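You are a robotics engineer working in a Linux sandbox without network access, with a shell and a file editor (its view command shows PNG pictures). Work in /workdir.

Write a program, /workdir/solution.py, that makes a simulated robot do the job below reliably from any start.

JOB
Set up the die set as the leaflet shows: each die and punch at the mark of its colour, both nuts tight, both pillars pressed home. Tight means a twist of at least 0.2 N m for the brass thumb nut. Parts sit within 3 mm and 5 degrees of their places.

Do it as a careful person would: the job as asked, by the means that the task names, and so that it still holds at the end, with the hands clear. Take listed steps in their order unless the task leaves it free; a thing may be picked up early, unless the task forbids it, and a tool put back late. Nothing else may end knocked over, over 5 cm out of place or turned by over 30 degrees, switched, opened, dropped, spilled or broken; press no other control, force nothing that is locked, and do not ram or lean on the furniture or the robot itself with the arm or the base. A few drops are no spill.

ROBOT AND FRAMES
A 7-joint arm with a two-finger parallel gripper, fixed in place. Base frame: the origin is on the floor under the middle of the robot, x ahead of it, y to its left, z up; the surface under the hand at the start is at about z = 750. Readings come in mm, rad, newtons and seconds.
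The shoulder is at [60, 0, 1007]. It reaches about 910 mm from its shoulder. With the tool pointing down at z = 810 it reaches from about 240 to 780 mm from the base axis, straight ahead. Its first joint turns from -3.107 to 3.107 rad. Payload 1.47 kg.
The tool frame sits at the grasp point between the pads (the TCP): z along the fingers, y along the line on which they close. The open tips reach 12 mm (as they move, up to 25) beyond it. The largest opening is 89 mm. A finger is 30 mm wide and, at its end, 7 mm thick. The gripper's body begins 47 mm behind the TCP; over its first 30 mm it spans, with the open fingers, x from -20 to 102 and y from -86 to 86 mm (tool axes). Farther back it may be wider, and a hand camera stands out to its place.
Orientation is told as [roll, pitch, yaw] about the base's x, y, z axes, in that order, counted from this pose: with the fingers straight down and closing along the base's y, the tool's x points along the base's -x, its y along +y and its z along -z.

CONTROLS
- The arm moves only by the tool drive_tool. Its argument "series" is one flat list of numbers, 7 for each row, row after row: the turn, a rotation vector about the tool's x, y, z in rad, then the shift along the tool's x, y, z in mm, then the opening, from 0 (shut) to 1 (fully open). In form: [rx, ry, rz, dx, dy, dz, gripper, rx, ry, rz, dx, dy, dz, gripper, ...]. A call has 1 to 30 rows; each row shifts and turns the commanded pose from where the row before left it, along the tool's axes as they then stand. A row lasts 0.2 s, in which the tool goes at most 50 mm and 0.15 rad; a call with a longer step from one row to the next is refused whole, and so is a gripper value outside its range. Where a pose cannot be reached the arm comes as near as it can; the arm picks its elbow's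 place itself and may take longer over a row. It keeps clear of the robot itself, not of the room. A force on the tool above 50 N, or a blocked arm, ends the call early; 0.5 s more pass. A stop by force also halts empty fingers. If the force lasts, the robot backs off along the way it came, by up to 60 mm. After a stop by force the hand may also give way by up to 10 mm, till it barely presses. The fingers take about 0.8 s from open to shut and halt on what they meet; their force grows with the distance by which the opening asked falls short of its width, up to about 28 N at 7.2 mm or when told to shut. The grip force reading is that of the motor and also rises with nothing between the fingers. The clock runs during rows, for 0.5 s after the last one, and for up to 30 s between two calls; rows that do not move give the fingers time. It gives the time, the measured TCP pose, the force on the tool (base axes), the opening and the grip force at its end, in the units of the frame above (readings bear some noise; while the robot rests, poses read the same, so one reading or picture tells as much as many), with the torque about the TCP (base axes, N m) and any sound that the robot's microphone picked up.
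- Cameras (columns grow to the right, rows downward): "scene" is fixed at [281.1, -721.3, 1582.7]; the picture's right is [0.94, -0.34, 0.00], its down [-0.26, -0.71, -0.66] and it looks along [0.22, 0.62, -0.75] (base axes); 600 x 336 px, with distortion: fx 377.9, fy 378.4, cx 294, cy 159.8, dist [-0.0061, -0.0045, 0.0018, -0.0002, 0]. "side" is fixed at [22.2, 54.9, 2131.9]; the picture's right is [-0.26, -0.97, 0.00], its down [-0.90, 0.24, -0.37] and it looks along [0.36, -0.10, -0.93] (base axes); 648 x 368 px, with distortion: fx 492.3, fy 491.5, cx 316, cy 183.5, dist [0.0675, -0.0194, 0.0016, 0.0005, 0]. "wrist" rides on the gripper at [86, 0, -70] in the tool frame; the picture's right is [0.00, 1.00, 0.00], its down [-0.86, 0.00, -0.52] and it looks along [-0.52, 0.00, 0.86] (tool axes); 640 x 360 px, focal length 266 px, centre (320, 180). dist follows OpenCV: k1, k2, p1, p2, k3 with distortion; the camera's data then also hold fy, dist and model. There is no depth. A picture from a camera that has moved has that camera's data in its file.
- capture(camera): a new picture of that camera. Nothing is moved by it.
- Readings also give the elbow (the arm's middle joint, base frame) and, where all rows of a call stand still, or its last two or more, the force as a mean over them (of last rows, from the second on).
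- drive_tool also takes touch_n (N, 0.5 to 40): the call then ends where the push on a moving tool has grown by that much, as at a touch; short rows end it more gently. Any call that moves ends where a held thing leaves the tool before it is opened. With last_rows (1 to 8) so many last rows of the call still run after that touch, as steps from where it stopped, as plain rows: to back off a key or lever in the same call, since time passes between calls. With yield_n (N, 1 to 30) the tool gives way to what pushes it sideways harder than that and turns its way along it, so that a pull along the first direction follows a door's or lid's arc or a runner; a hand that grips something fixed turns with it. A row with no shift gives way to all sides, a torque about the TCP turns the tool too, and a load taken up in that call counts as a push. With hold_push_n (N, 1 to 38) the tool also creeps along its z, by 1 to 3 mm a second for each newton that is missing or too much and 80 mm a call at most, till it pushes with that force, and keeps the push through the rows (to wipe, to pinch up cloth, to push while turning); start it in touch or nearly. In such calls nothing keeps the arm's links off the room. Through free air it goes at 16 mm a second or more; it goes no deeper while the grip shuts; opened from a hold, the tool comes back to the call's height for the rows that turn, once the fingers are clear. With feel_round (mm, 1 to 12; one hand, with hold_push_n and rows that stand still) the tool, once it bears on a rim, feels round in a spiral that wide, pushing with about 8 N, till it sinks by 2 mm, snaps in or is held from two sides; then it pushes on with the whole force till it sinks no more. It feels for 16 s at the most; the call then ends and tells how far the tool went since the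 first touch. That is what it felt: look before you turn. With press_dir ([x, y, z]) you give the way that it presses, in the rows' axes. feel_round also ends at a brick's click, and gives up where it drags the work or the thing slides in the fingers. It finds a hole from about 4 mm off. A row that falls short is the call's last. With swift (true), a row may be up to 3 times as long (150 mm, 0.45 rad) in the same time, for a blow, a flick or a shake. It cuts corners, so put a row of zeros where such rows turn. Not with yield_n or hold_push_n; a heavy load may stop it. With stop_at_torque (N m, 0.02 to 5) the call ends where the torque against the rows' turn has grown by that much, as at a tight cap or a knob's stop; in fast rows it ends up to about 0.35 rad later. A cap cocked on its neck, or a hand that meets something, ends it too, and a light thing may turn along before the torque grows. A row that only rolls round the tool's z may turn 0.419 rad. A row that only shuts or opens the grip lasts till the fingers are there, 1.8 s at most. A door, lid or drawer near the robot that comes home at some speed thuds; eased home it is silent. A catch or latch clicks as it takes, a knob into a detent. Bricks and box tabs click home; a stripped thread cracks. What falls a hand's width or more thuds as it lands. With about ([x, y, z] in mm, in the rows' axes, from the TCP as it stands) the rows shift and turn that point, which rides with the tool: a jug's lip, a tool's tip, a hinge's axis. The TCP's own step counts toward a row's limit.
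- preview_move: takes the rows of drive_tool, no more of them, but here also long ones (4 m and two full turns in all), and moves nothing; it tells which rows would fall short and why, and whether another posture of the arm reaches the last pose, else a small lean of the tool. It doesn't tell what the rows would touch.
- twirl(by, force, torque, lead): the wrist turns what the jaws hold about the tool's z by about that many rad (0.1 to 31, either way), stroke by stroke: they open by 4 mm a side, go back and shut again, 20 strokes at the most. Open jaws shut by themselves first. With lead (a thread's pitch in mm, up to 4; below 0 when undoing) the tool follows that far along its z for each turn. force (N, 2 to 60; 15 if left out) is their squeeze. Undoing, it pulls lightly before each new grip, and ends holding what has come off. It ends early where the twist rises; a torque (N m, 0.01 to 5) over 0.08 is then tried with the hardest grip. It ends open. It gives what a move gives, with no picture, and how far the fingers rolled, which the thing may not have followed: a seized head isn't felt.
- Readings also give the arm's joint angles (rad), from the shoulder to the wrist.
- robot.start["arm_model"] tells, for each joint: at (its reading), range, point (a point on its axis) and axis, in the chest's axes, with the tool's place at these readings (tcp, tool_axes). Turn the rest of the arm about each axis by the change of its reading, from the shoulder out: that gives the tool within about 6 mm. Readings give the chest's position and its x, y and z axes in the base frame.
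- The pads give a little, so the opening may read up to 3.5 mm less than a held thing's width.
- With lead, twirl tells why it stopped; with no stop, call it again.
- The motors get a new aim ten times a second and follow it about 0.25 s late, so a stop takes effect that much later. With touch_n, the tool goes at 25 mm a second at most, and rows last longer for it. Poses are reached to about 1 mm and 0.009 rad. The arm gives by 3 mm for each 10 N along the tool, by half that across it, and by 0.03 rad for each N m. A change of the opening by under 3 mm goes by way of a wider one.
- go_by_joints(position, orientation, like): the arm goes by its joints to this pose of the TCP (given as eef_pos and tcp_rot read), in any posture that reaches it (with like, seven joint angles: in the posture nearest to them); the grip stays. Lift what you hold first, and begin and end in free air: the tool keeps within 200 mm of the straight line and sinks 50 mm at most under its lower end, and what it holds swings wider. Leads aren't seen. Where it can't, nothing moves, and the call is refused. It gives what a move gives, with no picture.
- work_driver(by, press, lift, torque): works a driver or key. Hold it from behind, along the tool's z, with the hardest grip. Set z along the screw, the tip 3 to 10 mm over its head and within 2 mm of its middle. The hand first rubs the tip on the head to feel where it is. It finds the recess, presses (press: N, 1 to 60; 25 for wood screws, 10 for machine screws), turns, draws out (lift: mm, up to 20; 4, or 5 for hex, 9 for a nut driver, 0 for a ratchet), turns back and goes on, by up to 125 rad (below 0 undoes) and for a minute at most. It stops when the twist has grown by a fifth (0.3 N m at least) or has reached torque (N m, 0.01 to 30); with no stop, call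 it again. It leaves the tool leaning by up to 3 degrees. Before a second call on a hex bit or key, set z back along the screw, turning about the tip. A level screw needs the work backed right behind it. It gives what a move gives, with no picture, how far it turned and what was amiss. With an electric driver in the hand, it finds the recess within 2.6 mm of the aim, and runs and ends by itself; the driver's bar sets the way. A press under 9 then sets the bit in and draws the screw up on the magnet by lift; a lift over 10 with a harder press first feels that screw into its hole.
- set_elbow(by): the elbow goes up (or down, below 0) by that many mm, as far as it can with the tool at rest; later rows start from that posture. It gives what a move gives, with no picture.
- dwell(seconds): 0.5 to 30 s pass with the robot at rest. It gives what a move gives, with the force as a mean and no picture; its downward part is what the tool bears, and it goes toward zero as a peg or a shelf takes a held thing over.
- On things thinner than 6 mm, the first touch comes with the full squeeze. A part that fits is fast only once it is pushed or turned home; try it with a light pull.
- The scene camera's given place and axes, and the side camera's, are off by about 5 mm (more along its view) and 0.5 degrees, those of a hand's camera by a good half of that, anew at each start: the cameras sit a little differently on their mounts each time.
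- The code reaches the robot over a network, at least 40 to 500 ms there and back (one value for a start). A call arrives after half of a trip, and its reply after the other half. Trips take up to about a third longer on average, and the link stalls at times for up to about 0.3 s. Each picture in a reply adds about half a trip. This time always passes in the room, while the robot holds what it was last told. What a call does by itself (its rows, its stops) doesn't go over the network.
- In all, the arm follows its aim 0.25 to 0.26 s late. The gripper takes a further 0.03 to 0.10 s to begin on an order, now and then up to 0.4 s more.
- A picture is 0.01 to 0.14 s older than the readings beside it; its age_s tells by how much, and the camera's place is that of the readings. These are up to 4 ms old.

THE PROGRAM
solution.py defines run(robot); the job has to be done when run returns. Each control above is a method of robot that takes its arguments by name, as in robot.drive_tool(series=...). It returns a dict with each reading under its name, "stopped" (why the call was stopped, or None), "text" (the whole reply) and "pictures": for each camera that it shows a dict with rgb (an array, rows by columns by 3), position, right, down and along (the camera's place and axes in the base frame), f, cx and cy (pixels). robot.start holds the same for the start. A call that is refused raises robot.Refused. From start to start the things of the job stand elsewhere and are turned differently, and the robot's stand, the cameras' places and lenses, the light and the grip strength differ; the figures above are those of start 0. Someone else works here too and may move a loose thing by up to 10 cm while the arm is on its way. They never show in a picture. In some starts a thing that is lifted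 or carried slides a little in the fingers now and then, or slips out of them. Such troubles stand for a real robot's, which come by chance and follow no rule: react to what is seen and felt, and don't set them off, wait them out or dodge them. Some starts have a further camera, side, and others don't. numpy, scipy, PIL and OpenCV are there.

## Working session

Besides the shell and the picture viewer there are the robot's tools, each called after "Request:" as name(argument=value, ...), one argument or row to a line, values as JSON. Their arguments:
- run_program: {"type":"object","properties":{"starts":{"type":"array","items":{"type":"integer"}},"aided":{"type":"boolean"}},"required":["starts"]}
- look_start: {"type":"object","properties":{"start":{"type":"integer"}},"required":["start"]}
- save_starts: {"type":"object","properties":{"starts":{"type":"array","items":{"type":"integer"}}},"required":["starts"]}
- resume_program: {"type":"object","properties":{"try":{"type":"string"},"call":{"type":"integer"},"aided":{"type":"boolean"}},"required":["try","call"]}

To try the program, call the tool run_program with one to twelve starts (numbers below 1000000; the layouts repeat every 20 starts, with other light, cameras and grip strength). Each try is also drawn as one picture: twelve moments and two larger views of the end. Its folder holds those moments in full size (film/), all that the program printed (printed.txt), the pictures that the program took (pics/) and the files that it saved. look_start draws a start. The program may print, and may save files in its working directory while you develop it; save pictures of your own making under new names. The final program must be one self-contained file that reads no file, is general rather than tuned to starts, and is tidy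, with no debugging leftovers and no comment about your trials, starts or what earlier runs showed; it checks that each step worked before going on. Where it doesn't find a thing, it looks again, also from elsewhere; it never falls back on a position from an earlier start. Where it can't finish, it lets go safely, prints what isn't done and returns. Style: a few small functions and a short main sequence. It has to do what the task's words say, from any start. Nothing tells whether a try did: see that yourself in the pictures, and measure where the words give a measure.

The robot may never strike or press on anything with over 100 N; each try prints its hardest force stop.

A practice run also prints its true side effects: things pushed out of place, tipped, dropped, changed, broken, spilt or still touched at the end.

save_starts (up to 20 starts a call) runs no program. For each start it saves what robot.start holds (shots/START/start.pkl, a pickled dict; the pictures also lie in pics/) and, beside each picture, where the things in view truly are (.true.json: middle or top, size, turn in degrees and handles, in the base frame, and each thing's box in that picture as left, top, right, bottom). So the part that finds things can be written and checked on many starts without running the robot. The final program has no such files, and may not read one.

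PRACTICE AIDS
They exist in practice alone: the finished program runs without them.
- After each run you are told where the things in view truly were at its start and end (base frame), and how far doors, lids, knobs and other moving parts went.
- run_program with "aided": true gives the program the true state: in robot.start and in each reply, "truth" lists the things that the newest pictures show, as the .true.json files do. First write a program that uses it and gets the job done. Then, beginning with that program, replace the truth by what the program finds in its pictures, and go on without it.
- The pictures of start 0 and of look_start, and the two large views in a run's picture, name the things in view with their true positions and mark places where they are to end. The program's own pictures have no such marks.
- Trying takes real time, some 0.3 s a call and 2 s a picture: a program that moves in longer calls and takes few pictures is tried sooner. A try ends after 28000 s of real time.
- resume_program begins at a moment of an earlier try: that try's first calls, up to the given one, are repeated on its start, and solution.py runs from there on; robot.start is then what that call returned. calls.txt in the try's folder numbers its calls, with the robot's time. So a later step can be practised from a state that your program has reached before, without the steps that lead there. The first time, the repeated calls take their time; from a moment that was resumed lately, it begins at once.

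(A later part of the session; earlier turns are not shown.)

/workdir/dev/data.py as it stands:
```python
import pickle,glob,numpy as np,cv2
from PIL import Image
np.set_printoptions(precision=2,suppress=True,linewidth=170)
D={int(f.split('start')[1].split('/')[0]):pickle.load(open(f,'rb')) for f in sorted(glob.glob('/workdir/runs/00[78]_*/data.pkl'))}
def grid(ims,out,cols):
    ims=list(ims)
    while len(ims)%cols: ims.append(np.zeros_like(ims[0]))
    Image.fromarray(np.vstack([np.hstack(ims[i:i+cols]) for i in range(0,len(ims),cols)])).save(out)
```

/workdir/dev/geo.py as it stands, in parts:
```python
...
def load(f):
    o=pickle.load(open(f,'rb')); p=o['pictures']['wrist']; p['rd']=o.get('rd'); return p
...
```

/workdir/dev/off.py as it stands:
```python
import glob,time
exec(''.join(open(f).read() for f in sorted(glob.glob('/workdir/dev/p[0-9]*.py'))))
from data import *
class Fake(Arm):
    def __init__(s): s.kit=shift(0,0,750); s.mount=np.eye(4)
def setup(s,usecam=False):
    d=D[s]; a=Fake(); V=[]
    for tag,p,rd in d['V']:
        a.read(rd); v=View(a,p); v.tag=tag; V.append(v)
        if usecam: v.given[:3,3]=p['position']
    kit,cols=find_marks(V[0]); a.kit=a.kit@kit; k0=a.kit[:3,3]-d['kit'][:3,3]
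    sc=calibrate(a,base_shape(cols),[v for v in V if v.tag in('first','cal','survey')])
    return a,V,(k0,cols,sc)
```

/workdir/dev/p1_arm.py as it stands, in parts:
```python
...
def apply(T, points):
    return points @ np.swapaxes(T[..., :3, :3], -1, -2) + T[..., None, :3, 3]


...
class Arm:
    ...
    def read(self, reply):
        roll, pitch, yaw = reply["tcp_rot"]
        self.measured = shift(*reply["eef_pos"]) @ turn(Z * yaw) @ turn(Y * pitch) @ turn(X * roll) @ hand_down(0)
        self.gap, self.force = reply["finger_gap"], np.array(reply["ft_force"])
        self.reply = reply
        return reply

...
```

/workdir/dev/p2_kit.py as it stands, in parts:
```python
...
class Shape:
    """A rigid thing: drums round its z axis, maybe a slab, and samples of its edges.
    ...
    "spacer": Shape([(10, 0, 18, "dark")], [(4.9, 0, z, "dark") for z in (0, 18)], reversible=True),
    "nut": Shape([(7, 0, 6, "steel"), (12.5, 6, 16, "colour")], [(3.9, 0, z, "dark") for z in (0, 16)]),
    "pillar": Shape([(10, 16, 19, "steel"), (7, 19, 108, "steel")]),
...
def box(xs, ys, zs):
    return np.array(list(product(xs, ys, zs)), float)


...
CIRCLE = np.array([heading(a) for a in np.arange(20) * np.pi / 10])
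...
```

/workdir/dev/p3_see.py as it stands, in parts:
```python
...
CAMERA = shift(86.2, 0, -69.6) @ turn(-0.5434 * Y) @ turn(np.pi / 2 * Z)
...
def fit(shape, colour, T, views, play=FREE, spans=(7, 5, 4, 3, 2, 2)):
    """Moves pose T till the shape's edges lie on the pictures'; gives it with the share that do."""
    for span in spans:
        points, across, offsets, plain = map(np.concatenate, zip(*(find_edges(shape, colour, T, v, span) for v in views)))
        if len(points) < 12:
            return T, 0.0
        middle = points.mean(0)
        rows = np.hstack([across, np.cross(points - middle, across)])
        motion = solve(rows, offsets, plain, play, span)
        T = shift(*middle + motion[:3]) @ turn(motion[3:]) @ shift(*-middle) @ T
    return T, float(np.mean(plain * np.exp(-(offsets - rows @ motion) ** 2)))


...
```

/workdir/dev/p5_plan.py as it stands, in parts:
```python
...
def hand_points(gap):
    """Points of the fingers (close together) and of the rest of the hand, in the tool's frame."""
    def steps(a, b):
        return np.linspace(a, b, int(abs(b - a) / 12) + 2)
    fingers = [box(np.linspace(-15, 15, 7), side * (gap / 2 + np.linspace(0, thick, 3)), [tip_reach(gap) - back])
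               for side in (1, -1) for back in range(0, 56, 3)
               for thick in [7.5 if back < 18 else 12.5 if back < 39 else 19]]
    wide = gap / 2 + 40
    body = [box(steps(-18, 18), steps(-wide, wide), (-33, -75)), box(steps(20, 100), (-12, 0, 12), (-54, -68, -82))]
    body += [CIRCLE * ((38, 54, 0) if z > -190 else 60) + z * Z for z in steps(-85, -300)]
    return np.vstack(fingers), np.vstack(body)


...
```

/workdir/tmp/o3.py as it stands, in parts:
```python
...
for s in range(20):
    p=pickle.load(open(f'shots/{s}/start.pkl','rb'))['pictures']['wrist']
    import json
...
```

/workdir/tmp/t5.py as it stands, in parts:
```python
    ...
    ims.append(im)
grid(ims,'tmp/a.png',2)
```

```bash
cd /workdir && grep -v "lifted\|hover\|open\|at take" runs/009_start2/log.txt | sed 's/None \[\]//; s/  */ /g' | cut -c1-330
```

```text
red die take [-187. 272. 54.1] [ 0.5 -0.87 -0. ] [-0. 0. -1.] leave [ 0. 54. 64.1] [ 0.5 0.87 -0. ] [-0. -0. -1.]
 gripped 11.4 [-186.7 272. 53.7] err [ 0.3 0. -0.4] F [ 0. -0.3 0.4] M [-0.04, -0.02, 0.03] gap 24.7 28.2 None ['mean force: [-0.08, 0.06, 0.25]']
 down 22.9 [-0.3 54.3 61.2] err [-0.3 0.3 2.1] F [-1.9 -0.1 3.2] M [0.02, -0.03, 0.03] gap 24.7 27.3 
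 short [-0.3 0.3 -2.9]
yellow die take [-220. 145. 42.1] [ 1. -0. -0.] [-0. 0. -1.] leave [ 0. 18. 64.1] [ 0.17 0.98 -0. ] [-0. -0. -1.]
 gripped 34.9 [-220.6 144.9 41.9] err [-0.6 -0.1 -0.2] F [ 0.4 0. -0.7] M [-0.01, -0.03, 0.03] gap 24.7 27.8 None ['mean force: [0.35, -0.04, 0.11]']
 down 45.5 [ 0.2 17.5 61.3] err [0. 0. 0.] F [ 0.5 -0.3 0.4] M [0.04, 0.0, 0.0] gap 24.7 28.0 stopped in row 12: the force on the tool changed by as much as was asked; the commanded pose now lies on the row's line, as far along as the tool got ["stopped in row 12: the force on the tool changed by as much as was asked; the comman
 short [ 0.2 -0.5 -2.8]
green die take [-181. 373. 54.1] [ 1. -0. -0.] [-0. 0. -1.] leave [ 0. -18. 64.1] [ 0.17 0.98 -0. ] [-0. -0. -1.]
 gripped 57.7 [-181. 373.3 53.6] err [ 0. 0.3 -0.5] F [ 0.3 0.2 -0.5] M [0.03, 0.01, -0.02] gap 24.2 27.9 None ['mean force: [0.0, 0.15, 0.01]']
 down 66.9 [ 0.8 -18.4 75.1] err [0. 0. 0.] F [-1.4 -0.1 0.7] M [0.02, 0.06, -0.01] gap 24.2 27.6 stopped in row 6: the force on the tool changed by as much as was asked; the commanded pose now lies on the row's line, as far along as the tool got ["stopped in row 6: the force on the tool changed by as much as was asked; the comm
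 short [ 0.8 -0.4 11. ]
 feel 70.1 [ -0.7 -18.7 61.2] err [0. 0. 0.] F [0. 0.3 0.7] M [-0.02, -0.04, 0.0] gap 24.2 27.3 stopped in row 10: it sank and bears again, or is held from two sides; the commanded pose is now the measured one ['mean force: [-1.96, -0.02, 4.14]', 'the tool went since the first touch: [-1.1, -0.1, -13.8]', 'stopped in row 10: it 
 short [-0.7 -0.7 -2.9]
blue die take [-135. 255. 54.1] [ 1. -0. -0.] [-0. 0. -1.] leave [ 0. -54. 64.1] [ 0.17 0.98 -0. ] [-0. -0. -1.]
 gripped 82.0 [-135.1 255.4 54. ] err [-0.1 0.4 -0.1] F [-0.4 -0.2 0.4] M [0.02, 0.0, -0.01] gap 24.9 28.2 None ['mean force: [-0.31, -0.38, 0.42]']
 down 92.3 [ 0.6 -54.4 61.2] err [ 0.6 -0.4 2.1] F [-2. -0.3 2.6] M [0.1, 0.06, 0.01] gap 24.9 28.2 
 short [ 0.6 -0.4 -2.9]
spacer take [ 111.36 -230. 30.53] [ 0.98 -0. 0.17] [ 0.17 -0. -0.98] leave [ 0. 94.36 66.53] [0. 0.98 0.17] [ 0. 0.17 -0.98]
 gripped 107.1 [ 111.6 -229.6 30.3] err [ 0.24 0.4 -0.23] F [ 0.7 -0.3 0. ] M [0.0, -0.01, 0.01] gap 19.6 27.7 None ['mean force: [0.05, -0.16, 0.19]']
 down 120.4 [ 0. 95.1 66.4] err [0. 0. 0.] F [ 0.6 -1.3 0.5] M [-0.04, 0.01, 0.01] gap 18.7 27.7 stopped in row 24: the force on the tool changed by as much as was asked; the commanded pose now lies on the row's line, as far along as the tool got ["stopped in row 24: the force on the tool changed by as much as was asked; the com
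 short [-0. 0.74 -0.13]
spacer take [-221. -172. 29.1] [ 1. -0. -0.] [-0. 0. -1.] leave [ -0.87 -92.92 65.1 ] [ 0.17 0.98 -0. ] [-0. -0. -1.]
 gripped 133.1 [-221.6 -171.7 27.8] err [-0.6 0.3 -1.3] F [-1. 0. 0.4] M [-0.01, 0.04, -0.02] gap 19.8 28.1 None ['mean force: [0.24, 0.22, 0.08]']
 down 145.7 [ -0.8 -93.1 63.7] err [ 0.07 -0.18 3.6 ] F [-0.9 -0.2 5. ] M [0.04, 0.04, 0.01] gap 19.8 27.5 
 short [ 0.07 -0.18 -1.4 ]
guide plate take [-138. -282. 45.07] [-0. -1. -0.] [ 0. 0. -1.] leave [ 0. 0. 79.07] [ 0. 1. -0.] [-0. -0. -1.]
 gripped 161.3 [-137.2 -282.9 45.4] err [ 0.8 -0.9 0.33] F [-0.2 0.7 0.8] M [0.3, 0.04, 0.11] gap 48.1 28.1 None ['mean force: [0.01, 0.08, 0.27]']
 down 176.5 [ 0.1 0.2 79.4] err [0. 0. 0.] F [-0.4 0.1 -1.5] M [0.01, 0.02, -0.02] gap 48.1 27.5 stopped in row 17: the force on the tool changed by as much as was asked; the commanded pose now lies on the row's line, as far along as the tool got ["stopped in row 17: the force on the tool changed by as much as was asked; the com
 short [0.1 0.2 0.33]
nut take [ -31.2 -311.8 45.1] [ 0.77 -0.64 -0. ] [-0. 0. -1.] leave [ 0. 88. 99.1] [ 1. -0. -0.] [-0. 0. -1.]
 gripped 189.9 [ -30.4 -311.7 46.1] err [0.8 0.1 1. ] F [-0.4 -0.5 1.1] M [-0.03, 0.01, 0.0] gap 25.7 27.8 None ['mean force: [-0.34, -0.17, 0.58]']
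 down 198.8 [ 0.3 88.1 107.5] err [0. 0. 0.] F [-0.1 -0.4 0.7] M [-0.03, -0.05, -0.02] gap 25.7 27.9 stopped in row 7: the force on the tool changed by as much as was asked; the commanded pose now lies on the row's line, as far along as the tool got ["stopped in row 7: the force on the tool changed by as much as was asked; the c
 short [0.3 0.1 8.4]
 feel 205.9 [ 1.2 88.2 106.8] err [0. 0. 0.] F [-0.2 0. 0.5] M [0.04, 0.05, -0.04] gap 25.6 27.4 stopped in row 10: it sank and bears again, or is held from two sides; the commanded pose is now the measured one ['mean force: [-1.74, -1.01, 7.41]', 'the tool went since the first touch: [1.0, 0.1, -0.7]', 'stopped in row 10: it sa
 short [1.2 0.2 7.7]
 twirl 268.6 [ 0.2 87.9 103.8] err [0. 0. 0.] F [ 0.1 0.1 -0.5] M [0.0, 0.0, 0.0] gap 38.2 0.0 None ['mean force: [0.09, 0.16, -0.11]', 'fingers rolled: 18.675', 'strokes: 7']
 twirl 329.0 [ 0. 87.6 101.2] err [0. 0. 0.] F [ 0.3 -0.5 0.3] M [-0.02, 0.0, 0.02] gap 38.2 0.0 None ['mean force: [-0.13, 0.35, -0.17]', 'fingers rolled: 15.708', 'strokes: 6']
 twirl 362.6 [ 0.2 87.7 101.3] err [0. 0. 0.] F [-0.6 -0.4 -0.1] M [-0.03, -0.01, 0.01] gap 38.7 0.1 the twist at the wrist rose to the torque asked for ['mean force: [-0.01, -0.33, -0.1]', 'fingers rolled: 3.63', 'strokes: 4', 'stopped: the twist at the wrist rose to the torque asked for']
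pillar take [ 35. -245. 115.1] [ 1. -0. -0.] [-0. 0. -1.] leave [ 0. 122. 123.1] [ 1. -0. -0.] [-0. 0. -1.]
 gripped 374.0 [ 34.8 -245.4 114.5] err [-0.2 -0.4 -0.6] F [ 0.7 -1.2 0.3] M [-0.02, -0.04, 0.01] gap 14.2 27.9 None ['mean force: [0.22, -0.29, 0.25]']
 down 383.4 [ -0.5 122. 128.4] err [0. 0. 0.] F [-0.4 -0.1 0. ] M [-0.09, -0.03, -0.02] gap 14.2 27.6 stopped in row 9: the force on the tool changed by as much as was asked; the commanded pose now lies on the row's line, as far along as the tool got ["stopped in row 9: the force on the tool changed by as much as was asked; the 
 short [-0.5 0. 5.3]
 feel 398.7 [ 0.1 121.5 122.9] err [0. 0. 0.] F [0.9 0.1 0. ] M [-0.04, -0.03, -0.01] gap 14.2 27.8 stopped in row 10: it sank and bears again, or is held from two sides; the commanded pose is now the measured one ['mean force: [-0.19, -0.9, 6.23]', 'the tool went since the first touch: [0.0, -0.6, -5.5]', 'heard: snap', 'stoppe
 short [ 0.1 -0.5 -0.2]
 press 401.9 [ 2.8 122. 121.7] err [0. 0. 0.] F [-4.7 -1.9 18.8] M [-0.12, 0.21, -0.03] gap 14.2 28.1 None ['mean force: [-4.01, -1.23, 15.98]']
 press 405.0 [ 5.6 122. 86.7] err [0. 0. 0.] F [ 0. -2.3 19.2] M [-0.1, 0.07, 0.01] gap 14.2 28.0 None ['mean force: [-3.94, -1.93, 25.79]']
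TROUBLE the arm fell short
 x 408.7 [ 0. 121.7 115. ] err [0. 0. 0.] F [ 0. -1.2 -0.2] M [0.02, 0.02, 0.02] gap 19.1 0.1 
pillar take [ 33.07 -315. 114.93] [ 0.98 -0. 0.17] [ 0.17 -0. -0.98] leave [ -1.93 -122. 122.93] [ 0.98 -0. 0.17] [ 0.17 -0. -0.98]
 gripped 416.6 [ 30.7 -314. 113.7] err [-2.37 1. -1.23] F [ 0. 0. -0.8] M [-0.08, 0.07, 0.01] gap 14.2 28.0 None ['mean force: [-0.17, -0.49, 0.1]']
 down 425.2 [ -1.5 -121.3 127.1] err [0. 0. 0.] F [ 0.6 -1.1 -1.5] M [-0.05, -0.07, 0.02] gap 14.2 27.6 stopped in row 10: the force on the tool changed by as much as was asked; the commanded pose now lies on the row's line, as far along as the tool got ["stopped in row 10: the force on the tool changed by as much as was asked; 
 short [0.43 0.7 4.17]
 feel 442.2 [ -1.7 -120.8 121.7] err [0. 0. 0.] F [ 0.5 -0.8 0.5] M [-0.05, -0.04, 0.03] gap 14.2 27.9 stopped in row 10: it sank and bears again, or is held from two sides; the commanded pose is now the measured one ['mean force: [-1.05, -0.92, 6.35]', 'the tool went since the first touch: [-0.3, 0.8, -5.1]', 'heard: snap', 'st
 short [ 0.23 1.2 -1.23]
 press 445.3 [ 1.1 -121.5 120.9] err [0. 0. 0.] F [-4.9 0.5 18.3] M [0.07, 0.02, 0.08] gap 14.2 27.6 None ['mean force: [-4.51, 0.55, 15.73]']
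 press 448.4 [ 3.4 -121.7 84.7] err [0. 0. 0.] F [-9.2 2.8 34.6] M [0.12, 0.4, -0.03] gap 14.2 28.1 None ['mean force: [-5.06, 0.84, 24.94]']
TROUBLE the arm fell short
 x 452.3 [ -2.4 -120.9 103.3] err [0. 0. 0.] F [0.8 0.4 0.6] M [-0.01, 0.01, 0.0] gap 19.0 0.1 
sleeve take [ 13.92 421.59 36.19] [0.47 0.81 0.34] [ 0.17 0.3 -0.94] leave [ 0.92 52.41 102.19] [ 0.47 -0.81 0.34] [ 0.17 -0.3 -0.94]
 gripped 462.4 [ 15. 420.7 37.5] err [ 1.08 -0.89 1.31] F [ 0.4 0. -0.3] M [-0.01, 0.0, 0.02] gap 22.1 27.7 None ['mean force: [-0.22, -0.09, 0.23]']
 down 475.3 [ 2.1 52.2 103.4] err [0. 0. 0.] F [ 0.3 -0.6 -0.6] M [0.0, 0.01, 0.0] gap 22.1 27.7 stopped in row 8: the force on the tool changed by as much as was asked; the commanded pose now lies on the row's line, as far along as the tool got ["stopped in row 8: the force on the tool changed by as much as was asked; the comma
 short [ 1.18 -0.21 1.21]
sleeve take [ 85.6 211.86 47.5 ] [0.75 0.63 0.17] [ 0.13 0.11 -0.98] leave [ 3.86 13.4 101.5 ] [ 0.63 -0.75 0.17] [ 0.11 -0.13 -0.98]
 gripped 489.5 [ 84.3 211.3 47.6] err [-1.3 -0.56 0.1 ] F [-0.5 0.6 0.3] M [-0.02, -0.01, 0.0] gap 22.0 28.1 None ['mean force: [-0.1, -0.14, -0.06]']
 down 500.1 [ 2.9 13.2 96.3] err [-0.96 -0.2 -0.2 ] F [ 0.1 -1.1 0.2] M [0.01, 0.03, 0.02] gap 0.0 22.3 
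 short [-0.96 -0.2 -5.2 ]
sleeve take [-189. 311. 44.1] [ 1. -0. -0.] [-0. 0. -1.] leave [ 0. -18. 98.1] [ 0.34 0.94 -0. ] [-0. -0. -1.]
 gripped 511.6 [-190.2 310.7 43.5] err [-1.2 -0.3 -0.6] F [-0.7 0.1 -0.4] M [-0.02, -0.02, 0.05] gap 21.8 27.8 None ['mean force: [-0.22, 0.14, -0.09]']
 down 520.7 [ -0.1 -18.9 97.6] err [0. 0. 0.] F [-0.9 -0.5 1.4] M [-0.04, -0.03, 0.01] gap 21.8 27.5 stopped in row 8: the force on the tool changed by as much as was asked; the commanded pose now lies on the row's line, as far along as the tool got ["stopped in row 8: the force on the tool changed by as much as was asked; the c
 short [-0.1 -0.9 -0.5]
sleeve take [116.93 404.81 36.14] [0.75 0.43 0.5 ] [ 0.43 0.25 -0.87] leave [ -1.19 -51.93 102.14] [ 0.43 -0.75 0.5 ] [ 0.25 -0.43 -0.87]
 gripped 533.9 [117.7 405.8 35.3] err [ 0.77 0.99 -0.84] F [-0.3 0. -0.1] M [0.01, 0.02, 0.03] gap 20.7 28.4 None ['mean force: [-0.16, -0.04, 0.1]']
 down 544.6 [ -0.7 -51.1 105.5] err [0. 0. 0.] F [-0.1 -0.8 0.4] M [0.05, -0.01, 0.02] gap 20.7 28.0 stopped in row 7: the force on the tool changed by as much as was asked; the commanded pose now lies on the row's line, as far along as the tool got ["stopped in row 7: the force on the tool changed by as much as was asked; the c
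 short [0.49 0.83 3.36]
 feel 554.7 [ 1. -53.1 101.4] err [0. 0. 0.] F [-0.8 1.1 0.5] M [-0.02, -0.04, 0.01] gap 20.7 27.7 stopped in row 10: it sank and bears again, or is held from two sides; the commanded pose is now the measured one ['mean force: [0.02, 0.15, 7.89]', 'the tool went since the first touch: [1.7, -1.8, -3.8]', 'stopped in row 10: it s
 short [ 2.19 -1.17 -0.74]
red punch take [ 35. 255. 77.1] [ 1. -0. -0.] [-0. 0. -1.] leave [ 0. 54. 118.1] [ 1. -0. -0.] [-0. 0. -1.]
 gripped 566.8 [ 36.2 255.6 76.6] err [ 1.2 0.6 -0.5] F [ 0.7 0.3 -0.3] M [0.02, 0.0, 0.01] gap 24.2 27.7 None ['mean force: [0.14, 0.11, 0.01]']
 down 577.3 [ 0.7 53.6 115.2] err [ 0.7 -0.4 2.1] F [1. 1.5 2.7] M [0.12, 0.03, -0.02] gap 24.2 27.8 
 short [ 0.7 -0.4 -2.9]
yellow punch take [-84. 414. 65.1] [ 1. -0. -0.] [-0. 0. -1.] leave [ 0. 18. 118.1] [ 0.17 0.98 -0. ] [-0. -0. -1.]
 gripped 589.0 [-82.9 412.8 64.2] err [ 1.1 -1.2 -0.9] F [-0.5 0.7 0.4] M [0.02, 0.01, 0.02] gap 24.1 28.1 None ['mean force: [0.26, -0.03, 0.25]']
 down 600.9 [ 0.7 17.6 113. ] err [ 0.7 -0.4 -0.1] F [ 1.8 1.9 -0.1] M [0.09, -0.08, 0.0] gap 23.4 27.6 
 short [ 0.7 -0.4 -5.1]
green punch take [ 35. 200. 77.1] [ 1. -0. -0.] [-0. 0. -1.] leave [ 0. -18. 118.1] [ 0.17 0.98 -0. ] [-0. -0. -1.]
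 gripped 612.3 [ 35.4 199. 76.6] err [ 0.4 -1. -0.5] F [-0.1 -0.6 0.8] M [0.0, -0.02, -0.01] gap 23.9 27.5 None ['mean force: [-0.25, -0.15, 0.06]']
 down 624.2 [ 0.9 -19. 115.5] err [ 0.9 -1. 2.4] F [-0.2 -0.5 3.3] M [-0.03, -0.02, -0.01] gap 23.9 27.8 
 short [ 0.9 -1. -2.6]
blue punch take [ 31.51 310. 76.79] [ 0.98 -0. 0.17] [ 0.17 -0. -0.98] leave [ -0.61 -57.44 117.79] [0.17 0.97 0.17] [ 0.03 0.17 -0.98]
 gripped 636.5 [ 32.9 309.6 75.9] err [ 1.39 -0.4 -0.89] F [-0.6 -0.3 0.4] M [-0.02, 0.02, -0.01] gap 23.9 27.9 None ['mean force: [-0.01, -0.16, 0.12]']
 down 648.8 [ 0.1 -57.6 114.7] err [ 0.71 -0.16 1.91] F [-1.5 1.4 2. ] M [0.01, 0.03, 0.01] gap 23.9 27.8 
 short [ 0.71 -0.16 -3.09]
striker plate take [-138. 0. 45.71] [ 0. 1. -0.] [-0. -0. -1.] leave [ 0. 0. 131.71] [ 0. 1. -0.] [-0. -0. -1.]
 gripped 659.2 [-137.4 0.3 45.5] err [ 0.6 0.3 -0.21] F [-0.3 0.3 -0.6] M [-0.29, -0.03, -0.06] gap 44.0 28.2 None ['mean force: [-0.67, -0.36, 0.5]']
 down 668.5 [ 0.8 0.3 129.4] err [0. 0. 0.] F [-0.3 -0.3 -3.5] M [-0.01, 0.05, 0.0] gap 44.0 28.1 stopped in row 16: the force on the tool changed by as much as was asked; the commanded pose now lies on the row's line, as far along as the tool got ["stopped in row 16: the force on the tool changed by as much as was asked; the co
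 short [ 0.8 0.3 -2.31]
```

View /workdir/runs/009_start2/film.png

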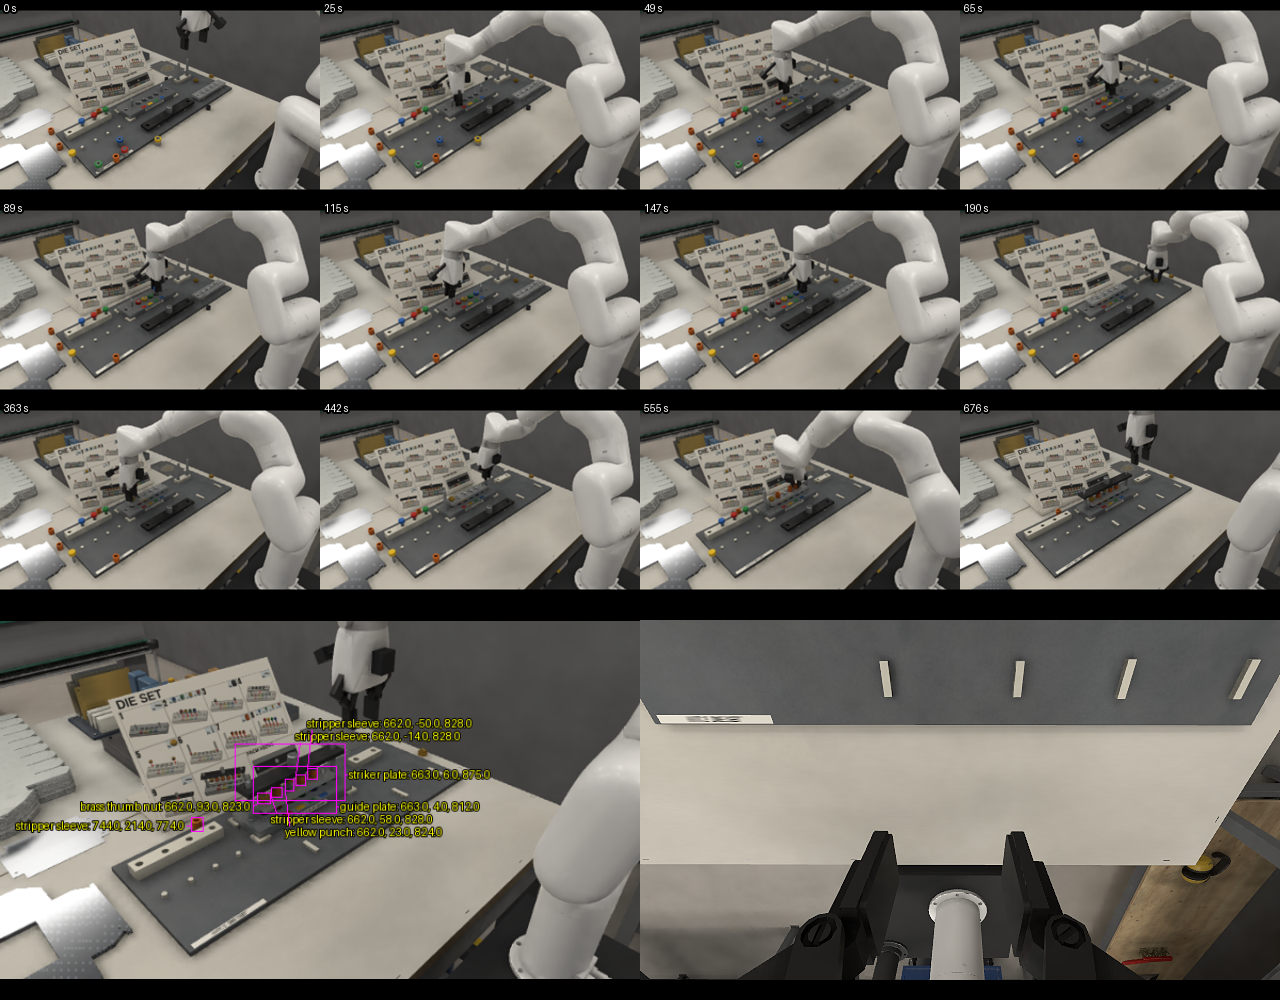

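```bash
cd /workdir
grep -A6 "^sleeve take \[ 85" runs/009_start2/log.txt | cut -c1-600; grep "snap" runs/009_start2/log.txt | head -1;  grep "lifted" runs/009_start2/log.txt | sed -n '7p;9p;19p'; ls runs/009_start2/film runs/009_start2/pics | head -70 | tr '\n' ' '
python - <<'E'
import glob,cv2,numpy as np
F=sorted(glob.glob('/workdir/runs/009_start2/film/*'))
ims=[cv2.imread(f) for f in F]; print([i.shape for i in ims])
E
```

```text
sleeve take [ 85.6  211.86  47.5 ] [0.75 0.63 0.17] [ 0.13  0.11 -0.98] leave [  3.86  13.4  101.5 ] [ 0.63 -0.75  0.17] [ 0.11 -0.13 -0.98]
   at take 487.9 [ 84.4 211.2  47.7] err [-1.2  -0.66  0.2 ] F [-0.2 -0.2  0.9] M [0.01, -0.04, -0.01] gap 28.8 0.0 None []
   gripped 489.5 [ 84.3 211.3  47.6] err [-1.3  -0.56  0.1 ] F [-0.5  0.6  0.3] M [-0.02, -0.01, 0.0] gap 22.0 28.1 None ['mean force: [-0.1, -0.14, -0.06]']
   lifted 491.7 [ 85.6 212.   87.5] err [0. 0. 0.] F [ 0.2  0.1 -0.5] M [0.03, 0.01, -0.01] gap 0.0 22.5 stopped in row 6: the held thing left the tool; the commanded pose is now the measured one ['stopped in row 6: the held thing left the tool; the commanded pose is now the measured one']
   hover 497.2 [  2.9  13.7 112.1] err [-0.96  0.3  -0.4 ] F [-0.1 -0.2  0.6] M [0.04, -0.02, 0.0] gap 0.0 22.2 None ['mean force: [0.07, 0.21, -0.4]']
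   down 500.1 [ 2.9 13.2 96.3] err [-0.96 -0.2  -0.2 ] F [ 0.1 -1.1  0.2] M [0.01, 0.03, 0.02] gap 0.0 22.3 None []
   short [-0.96 -0.2  -5.2 ]
   feel 398.7 [  0.1 121.5 122.9] err [0. 0. 0.] F [0.9 0.1 0. ] M [-0.04, -0.03, -0.01] gap 14.2 27.8 stopped in row 10: it sank and bears again, or is held from two sides; the commanded pose is now the measured one ['mean force: [-0.19, -0.9, 6.23]', 'the tool went since the first touch: [0.0, -0.6, -5.5]', 'heard: snap', 'stopped in row 10: it sank and bears again, or is held from two sides; the commanded pose is now the measured one']
   lifted 163.0 [-137.4 -281.6   85.7] err [0.6  0.4  0.63] F [-0.7  0.2 -3.3] M [0.02, -0.02, 0.02] gap 48.1 28.1 None []
   lifted 375.9 [  34.7 -245.   154.2] err [-0.3  0.  -0.9] F [-0.3  0.  -1.2] M [-0.02, -0.03, 0.0] gap 14.2 28.1 None []
   lifted 661.1 [-138.    -0.4   86.2] err [ 0.   -0.4   0.49] F [-0.4  0.5 -5.2] M [-0.03, -0.02, 0.0] gap 44.0 28.1 None []
runs/009_start2/film: 00_0s.png 01_25s.png 02_49s.png 03_65s.png 04_89s.png 05_115s.png 06_147s.png 07_190s.png 08_363s.png 09_442s.png 10_555s.png 11_676s.png  runs/009_start2/pics: 000_scene.json 000_scene.png 000_side.json 000_side.png 000_wrist.json 000_wrist.png 010_wrist.json 010_wrist.png 015_wrist.json 015_wrist.png 023_wrist.json 023_wrist.png 029_wrist.json 029_wrist.png 037_wrist.json 037_wrist.png 044_wrist.json 044_wrist.png 052_wrist.json 052_wrist.png 058_wrist.json 058_wrist.png 066_wrist.json 066_wrist.png 072_wrist.json 072_wrist.png 080_wrist.json 080_wrist.png 085_wrist.json 085_wrist.png 095_wrist.json 095_wrist.png 100_wrist.json 100_wrist.png 107_wrist.json 107_wrist.png 111_wrist.json 111_wrist.png 114_wrist.json 114_wrist.png 117_wrist.json 117_wrist.png 120_wrist.json 120_wrist.png 123_wrist.json 123_wrist.png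 129_wrist.json 129_wrist.png 143_wrist.json 143_wrist.png 158_wrist.json 158_wrist.png 162_wrist.json 162_wrist.png 169_wrist.json [(400, 640, 3), (400, 640, 3), (400, 640, 3), (400, 640, 3), (400, 640, 3), (400, 640, 3), (400, 640, 3), (400, 640, 3), (400, 640, 3), (400, 640, 3), (400, 640, 3), (400, 640, 3)]
```

```bash
cd /workdir && cat > tmp/t6.py <<'E'
import sys; sys.path.insert(0,'dev')
from off import *
ims=[]
for s in (1,2,4,6,9,12,14,16,17,10):
    d=pickle.load(open(f'shots/{s}/start.pkl','rb')); a=Fake(); a.read(d); p=d['pictures']['scene']
    R=np.array([p[k] for k in('right','down','along')])
    def pr(P):
        L=(apply(a.measured,P)-p['position'])@R.T
        return cv2.projectPoints(L,np.zeros(3),np.zeros(3),np.array([[p['f'],0,p['cx']],[0,p.get('fy',p['f']),p['cy']],[0,0,1]]),np.array(p.get('dist',[0]*5),float))[0][:,0]
    c=pr(np.array([[20,0,-80.]]))[0]; dist=norm(a.measured[:3,3]-p['position']); r=170*p['f']/dist; k=190/r
    M=np.array([[k,0,-(c[0]-r)*k],[0,k,-(c[1]-r)*k]])
    im=cv2.warpAffine(p['rgb'],M,(380,380),flags=cv2.INTER_CUBIC); im=(255*(im/255)**.6).astype(np.uint8)
    for q in pr(hand_points(88)[1]): im[tuple(np.clip((M@np.r_[q,1])[::-1].astype(int),0,379))]=(255,0,0)
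    e=apply(inv(a.measured),np.array(p['position']))[0]
    cv2.putText(im,f'{s} eye {e.round().astype(int)}',(5,20),0,.5,(0,0,255),1); ims.append(im)
grid(ims,'tmp/a.png',5)
E
python tmp/t6.py
```

```text
(no output)
```

View /workdir/tmp/a.png

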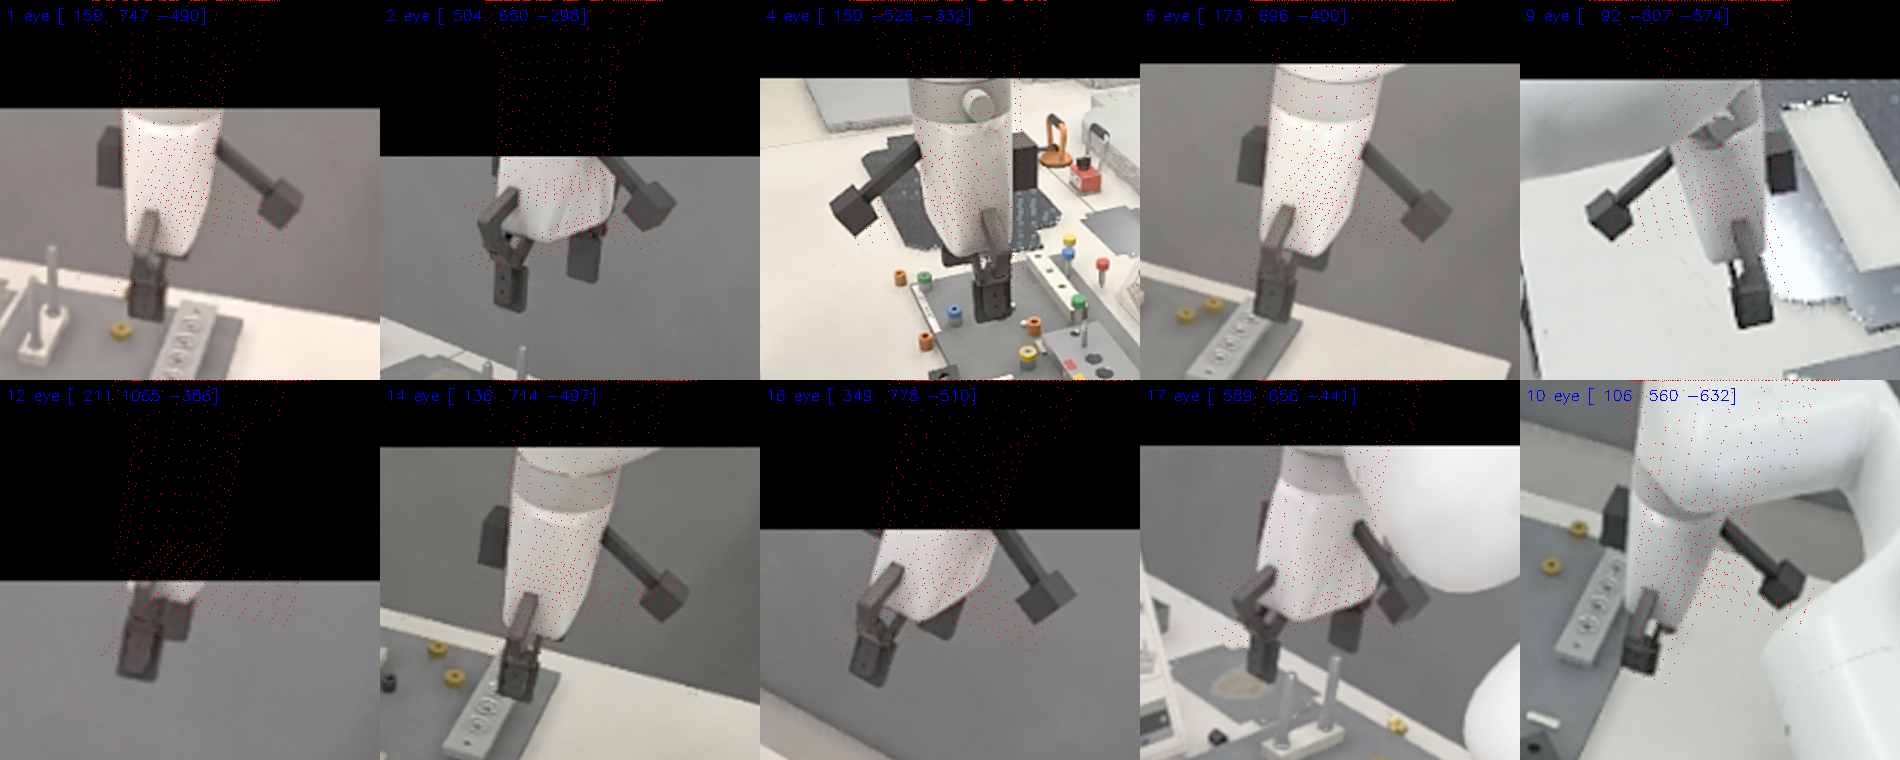

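```bash
cd /workdir && python - <<'E'
p='dev/p5_plan.py'; s=open(p).read()
a=s.index('    wide = gap / 2 + 40'); b=s.index('    return np.vstack(fingers)')
s=s[:a]+'''    knuckles = box(steps(-18, 18), steps(-gap / 2 - 40, gap / 2 + 40), (-33, -55, -75))
    camera = apply(CAMERA, box(steps(-14, 14), steps(-14, 14), (2, -12, -26)))
    rod, plug = np.linspace((40, 0, -115), (80, 0, -80), 6), box((-53, -42), steps(-22, 22), steps(-82, -132))
    barrel = [CIRCLE * ((38, 54, 0) if z > -190 else 60) + (6, 0, z) for z in steps(-85, -300)]
    return np.vstack(fingers), np.vstack([knuckles, camera, rod, plug, *barrel])
'''+s[s.index('\n',b)+1:]
open(p,'w').write(s)
p='dev/p2_kit.py'; s=open(p).read()
s=s.replace('''Shape([(7, 0, 6, "steel"), (12.5, 6, 16, "colour")], [(3.9, 0, z, "dark") for z in (0, 16)])''','''Shape([(7, 0, 4, "steel"), (12.8, 4, 14, "colour")], [(3.9, 0, z, "dark") for z in (0, 14)])''')
open(p,'w').write(s)
import glob,cv2,numpy as np,sys
sys.path.insert(0,'dev')
from data import grid
F=sorted(glob.glob('/workdir/runs/009_start2/pics/*wrist.png')); print([f[-13:-10] for f in F])
pick=['010','015','066','072','095','100','107','111','120','129','143','158','162']+[f[-13:-10] for f in F[-4:]]
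grid([cv2.imread(f'/workdir/runs/009_start2/pics/{n}_wrist.png')[:,130:510,::-1] for n in pick],'tmp/a.png',5)
E
```

```text
['000', '010', '015', '023', '029', '037', '044', '052', '058', '066', '072', '080', '085', '095', '100', '107', '111', '114', '117', '120', '123', '129', '143', '158', '162', '169', '173', '179', '184', '190', '196', '202', '206', '213', '217', '224', '228', '234', '239', '245', '249']
```

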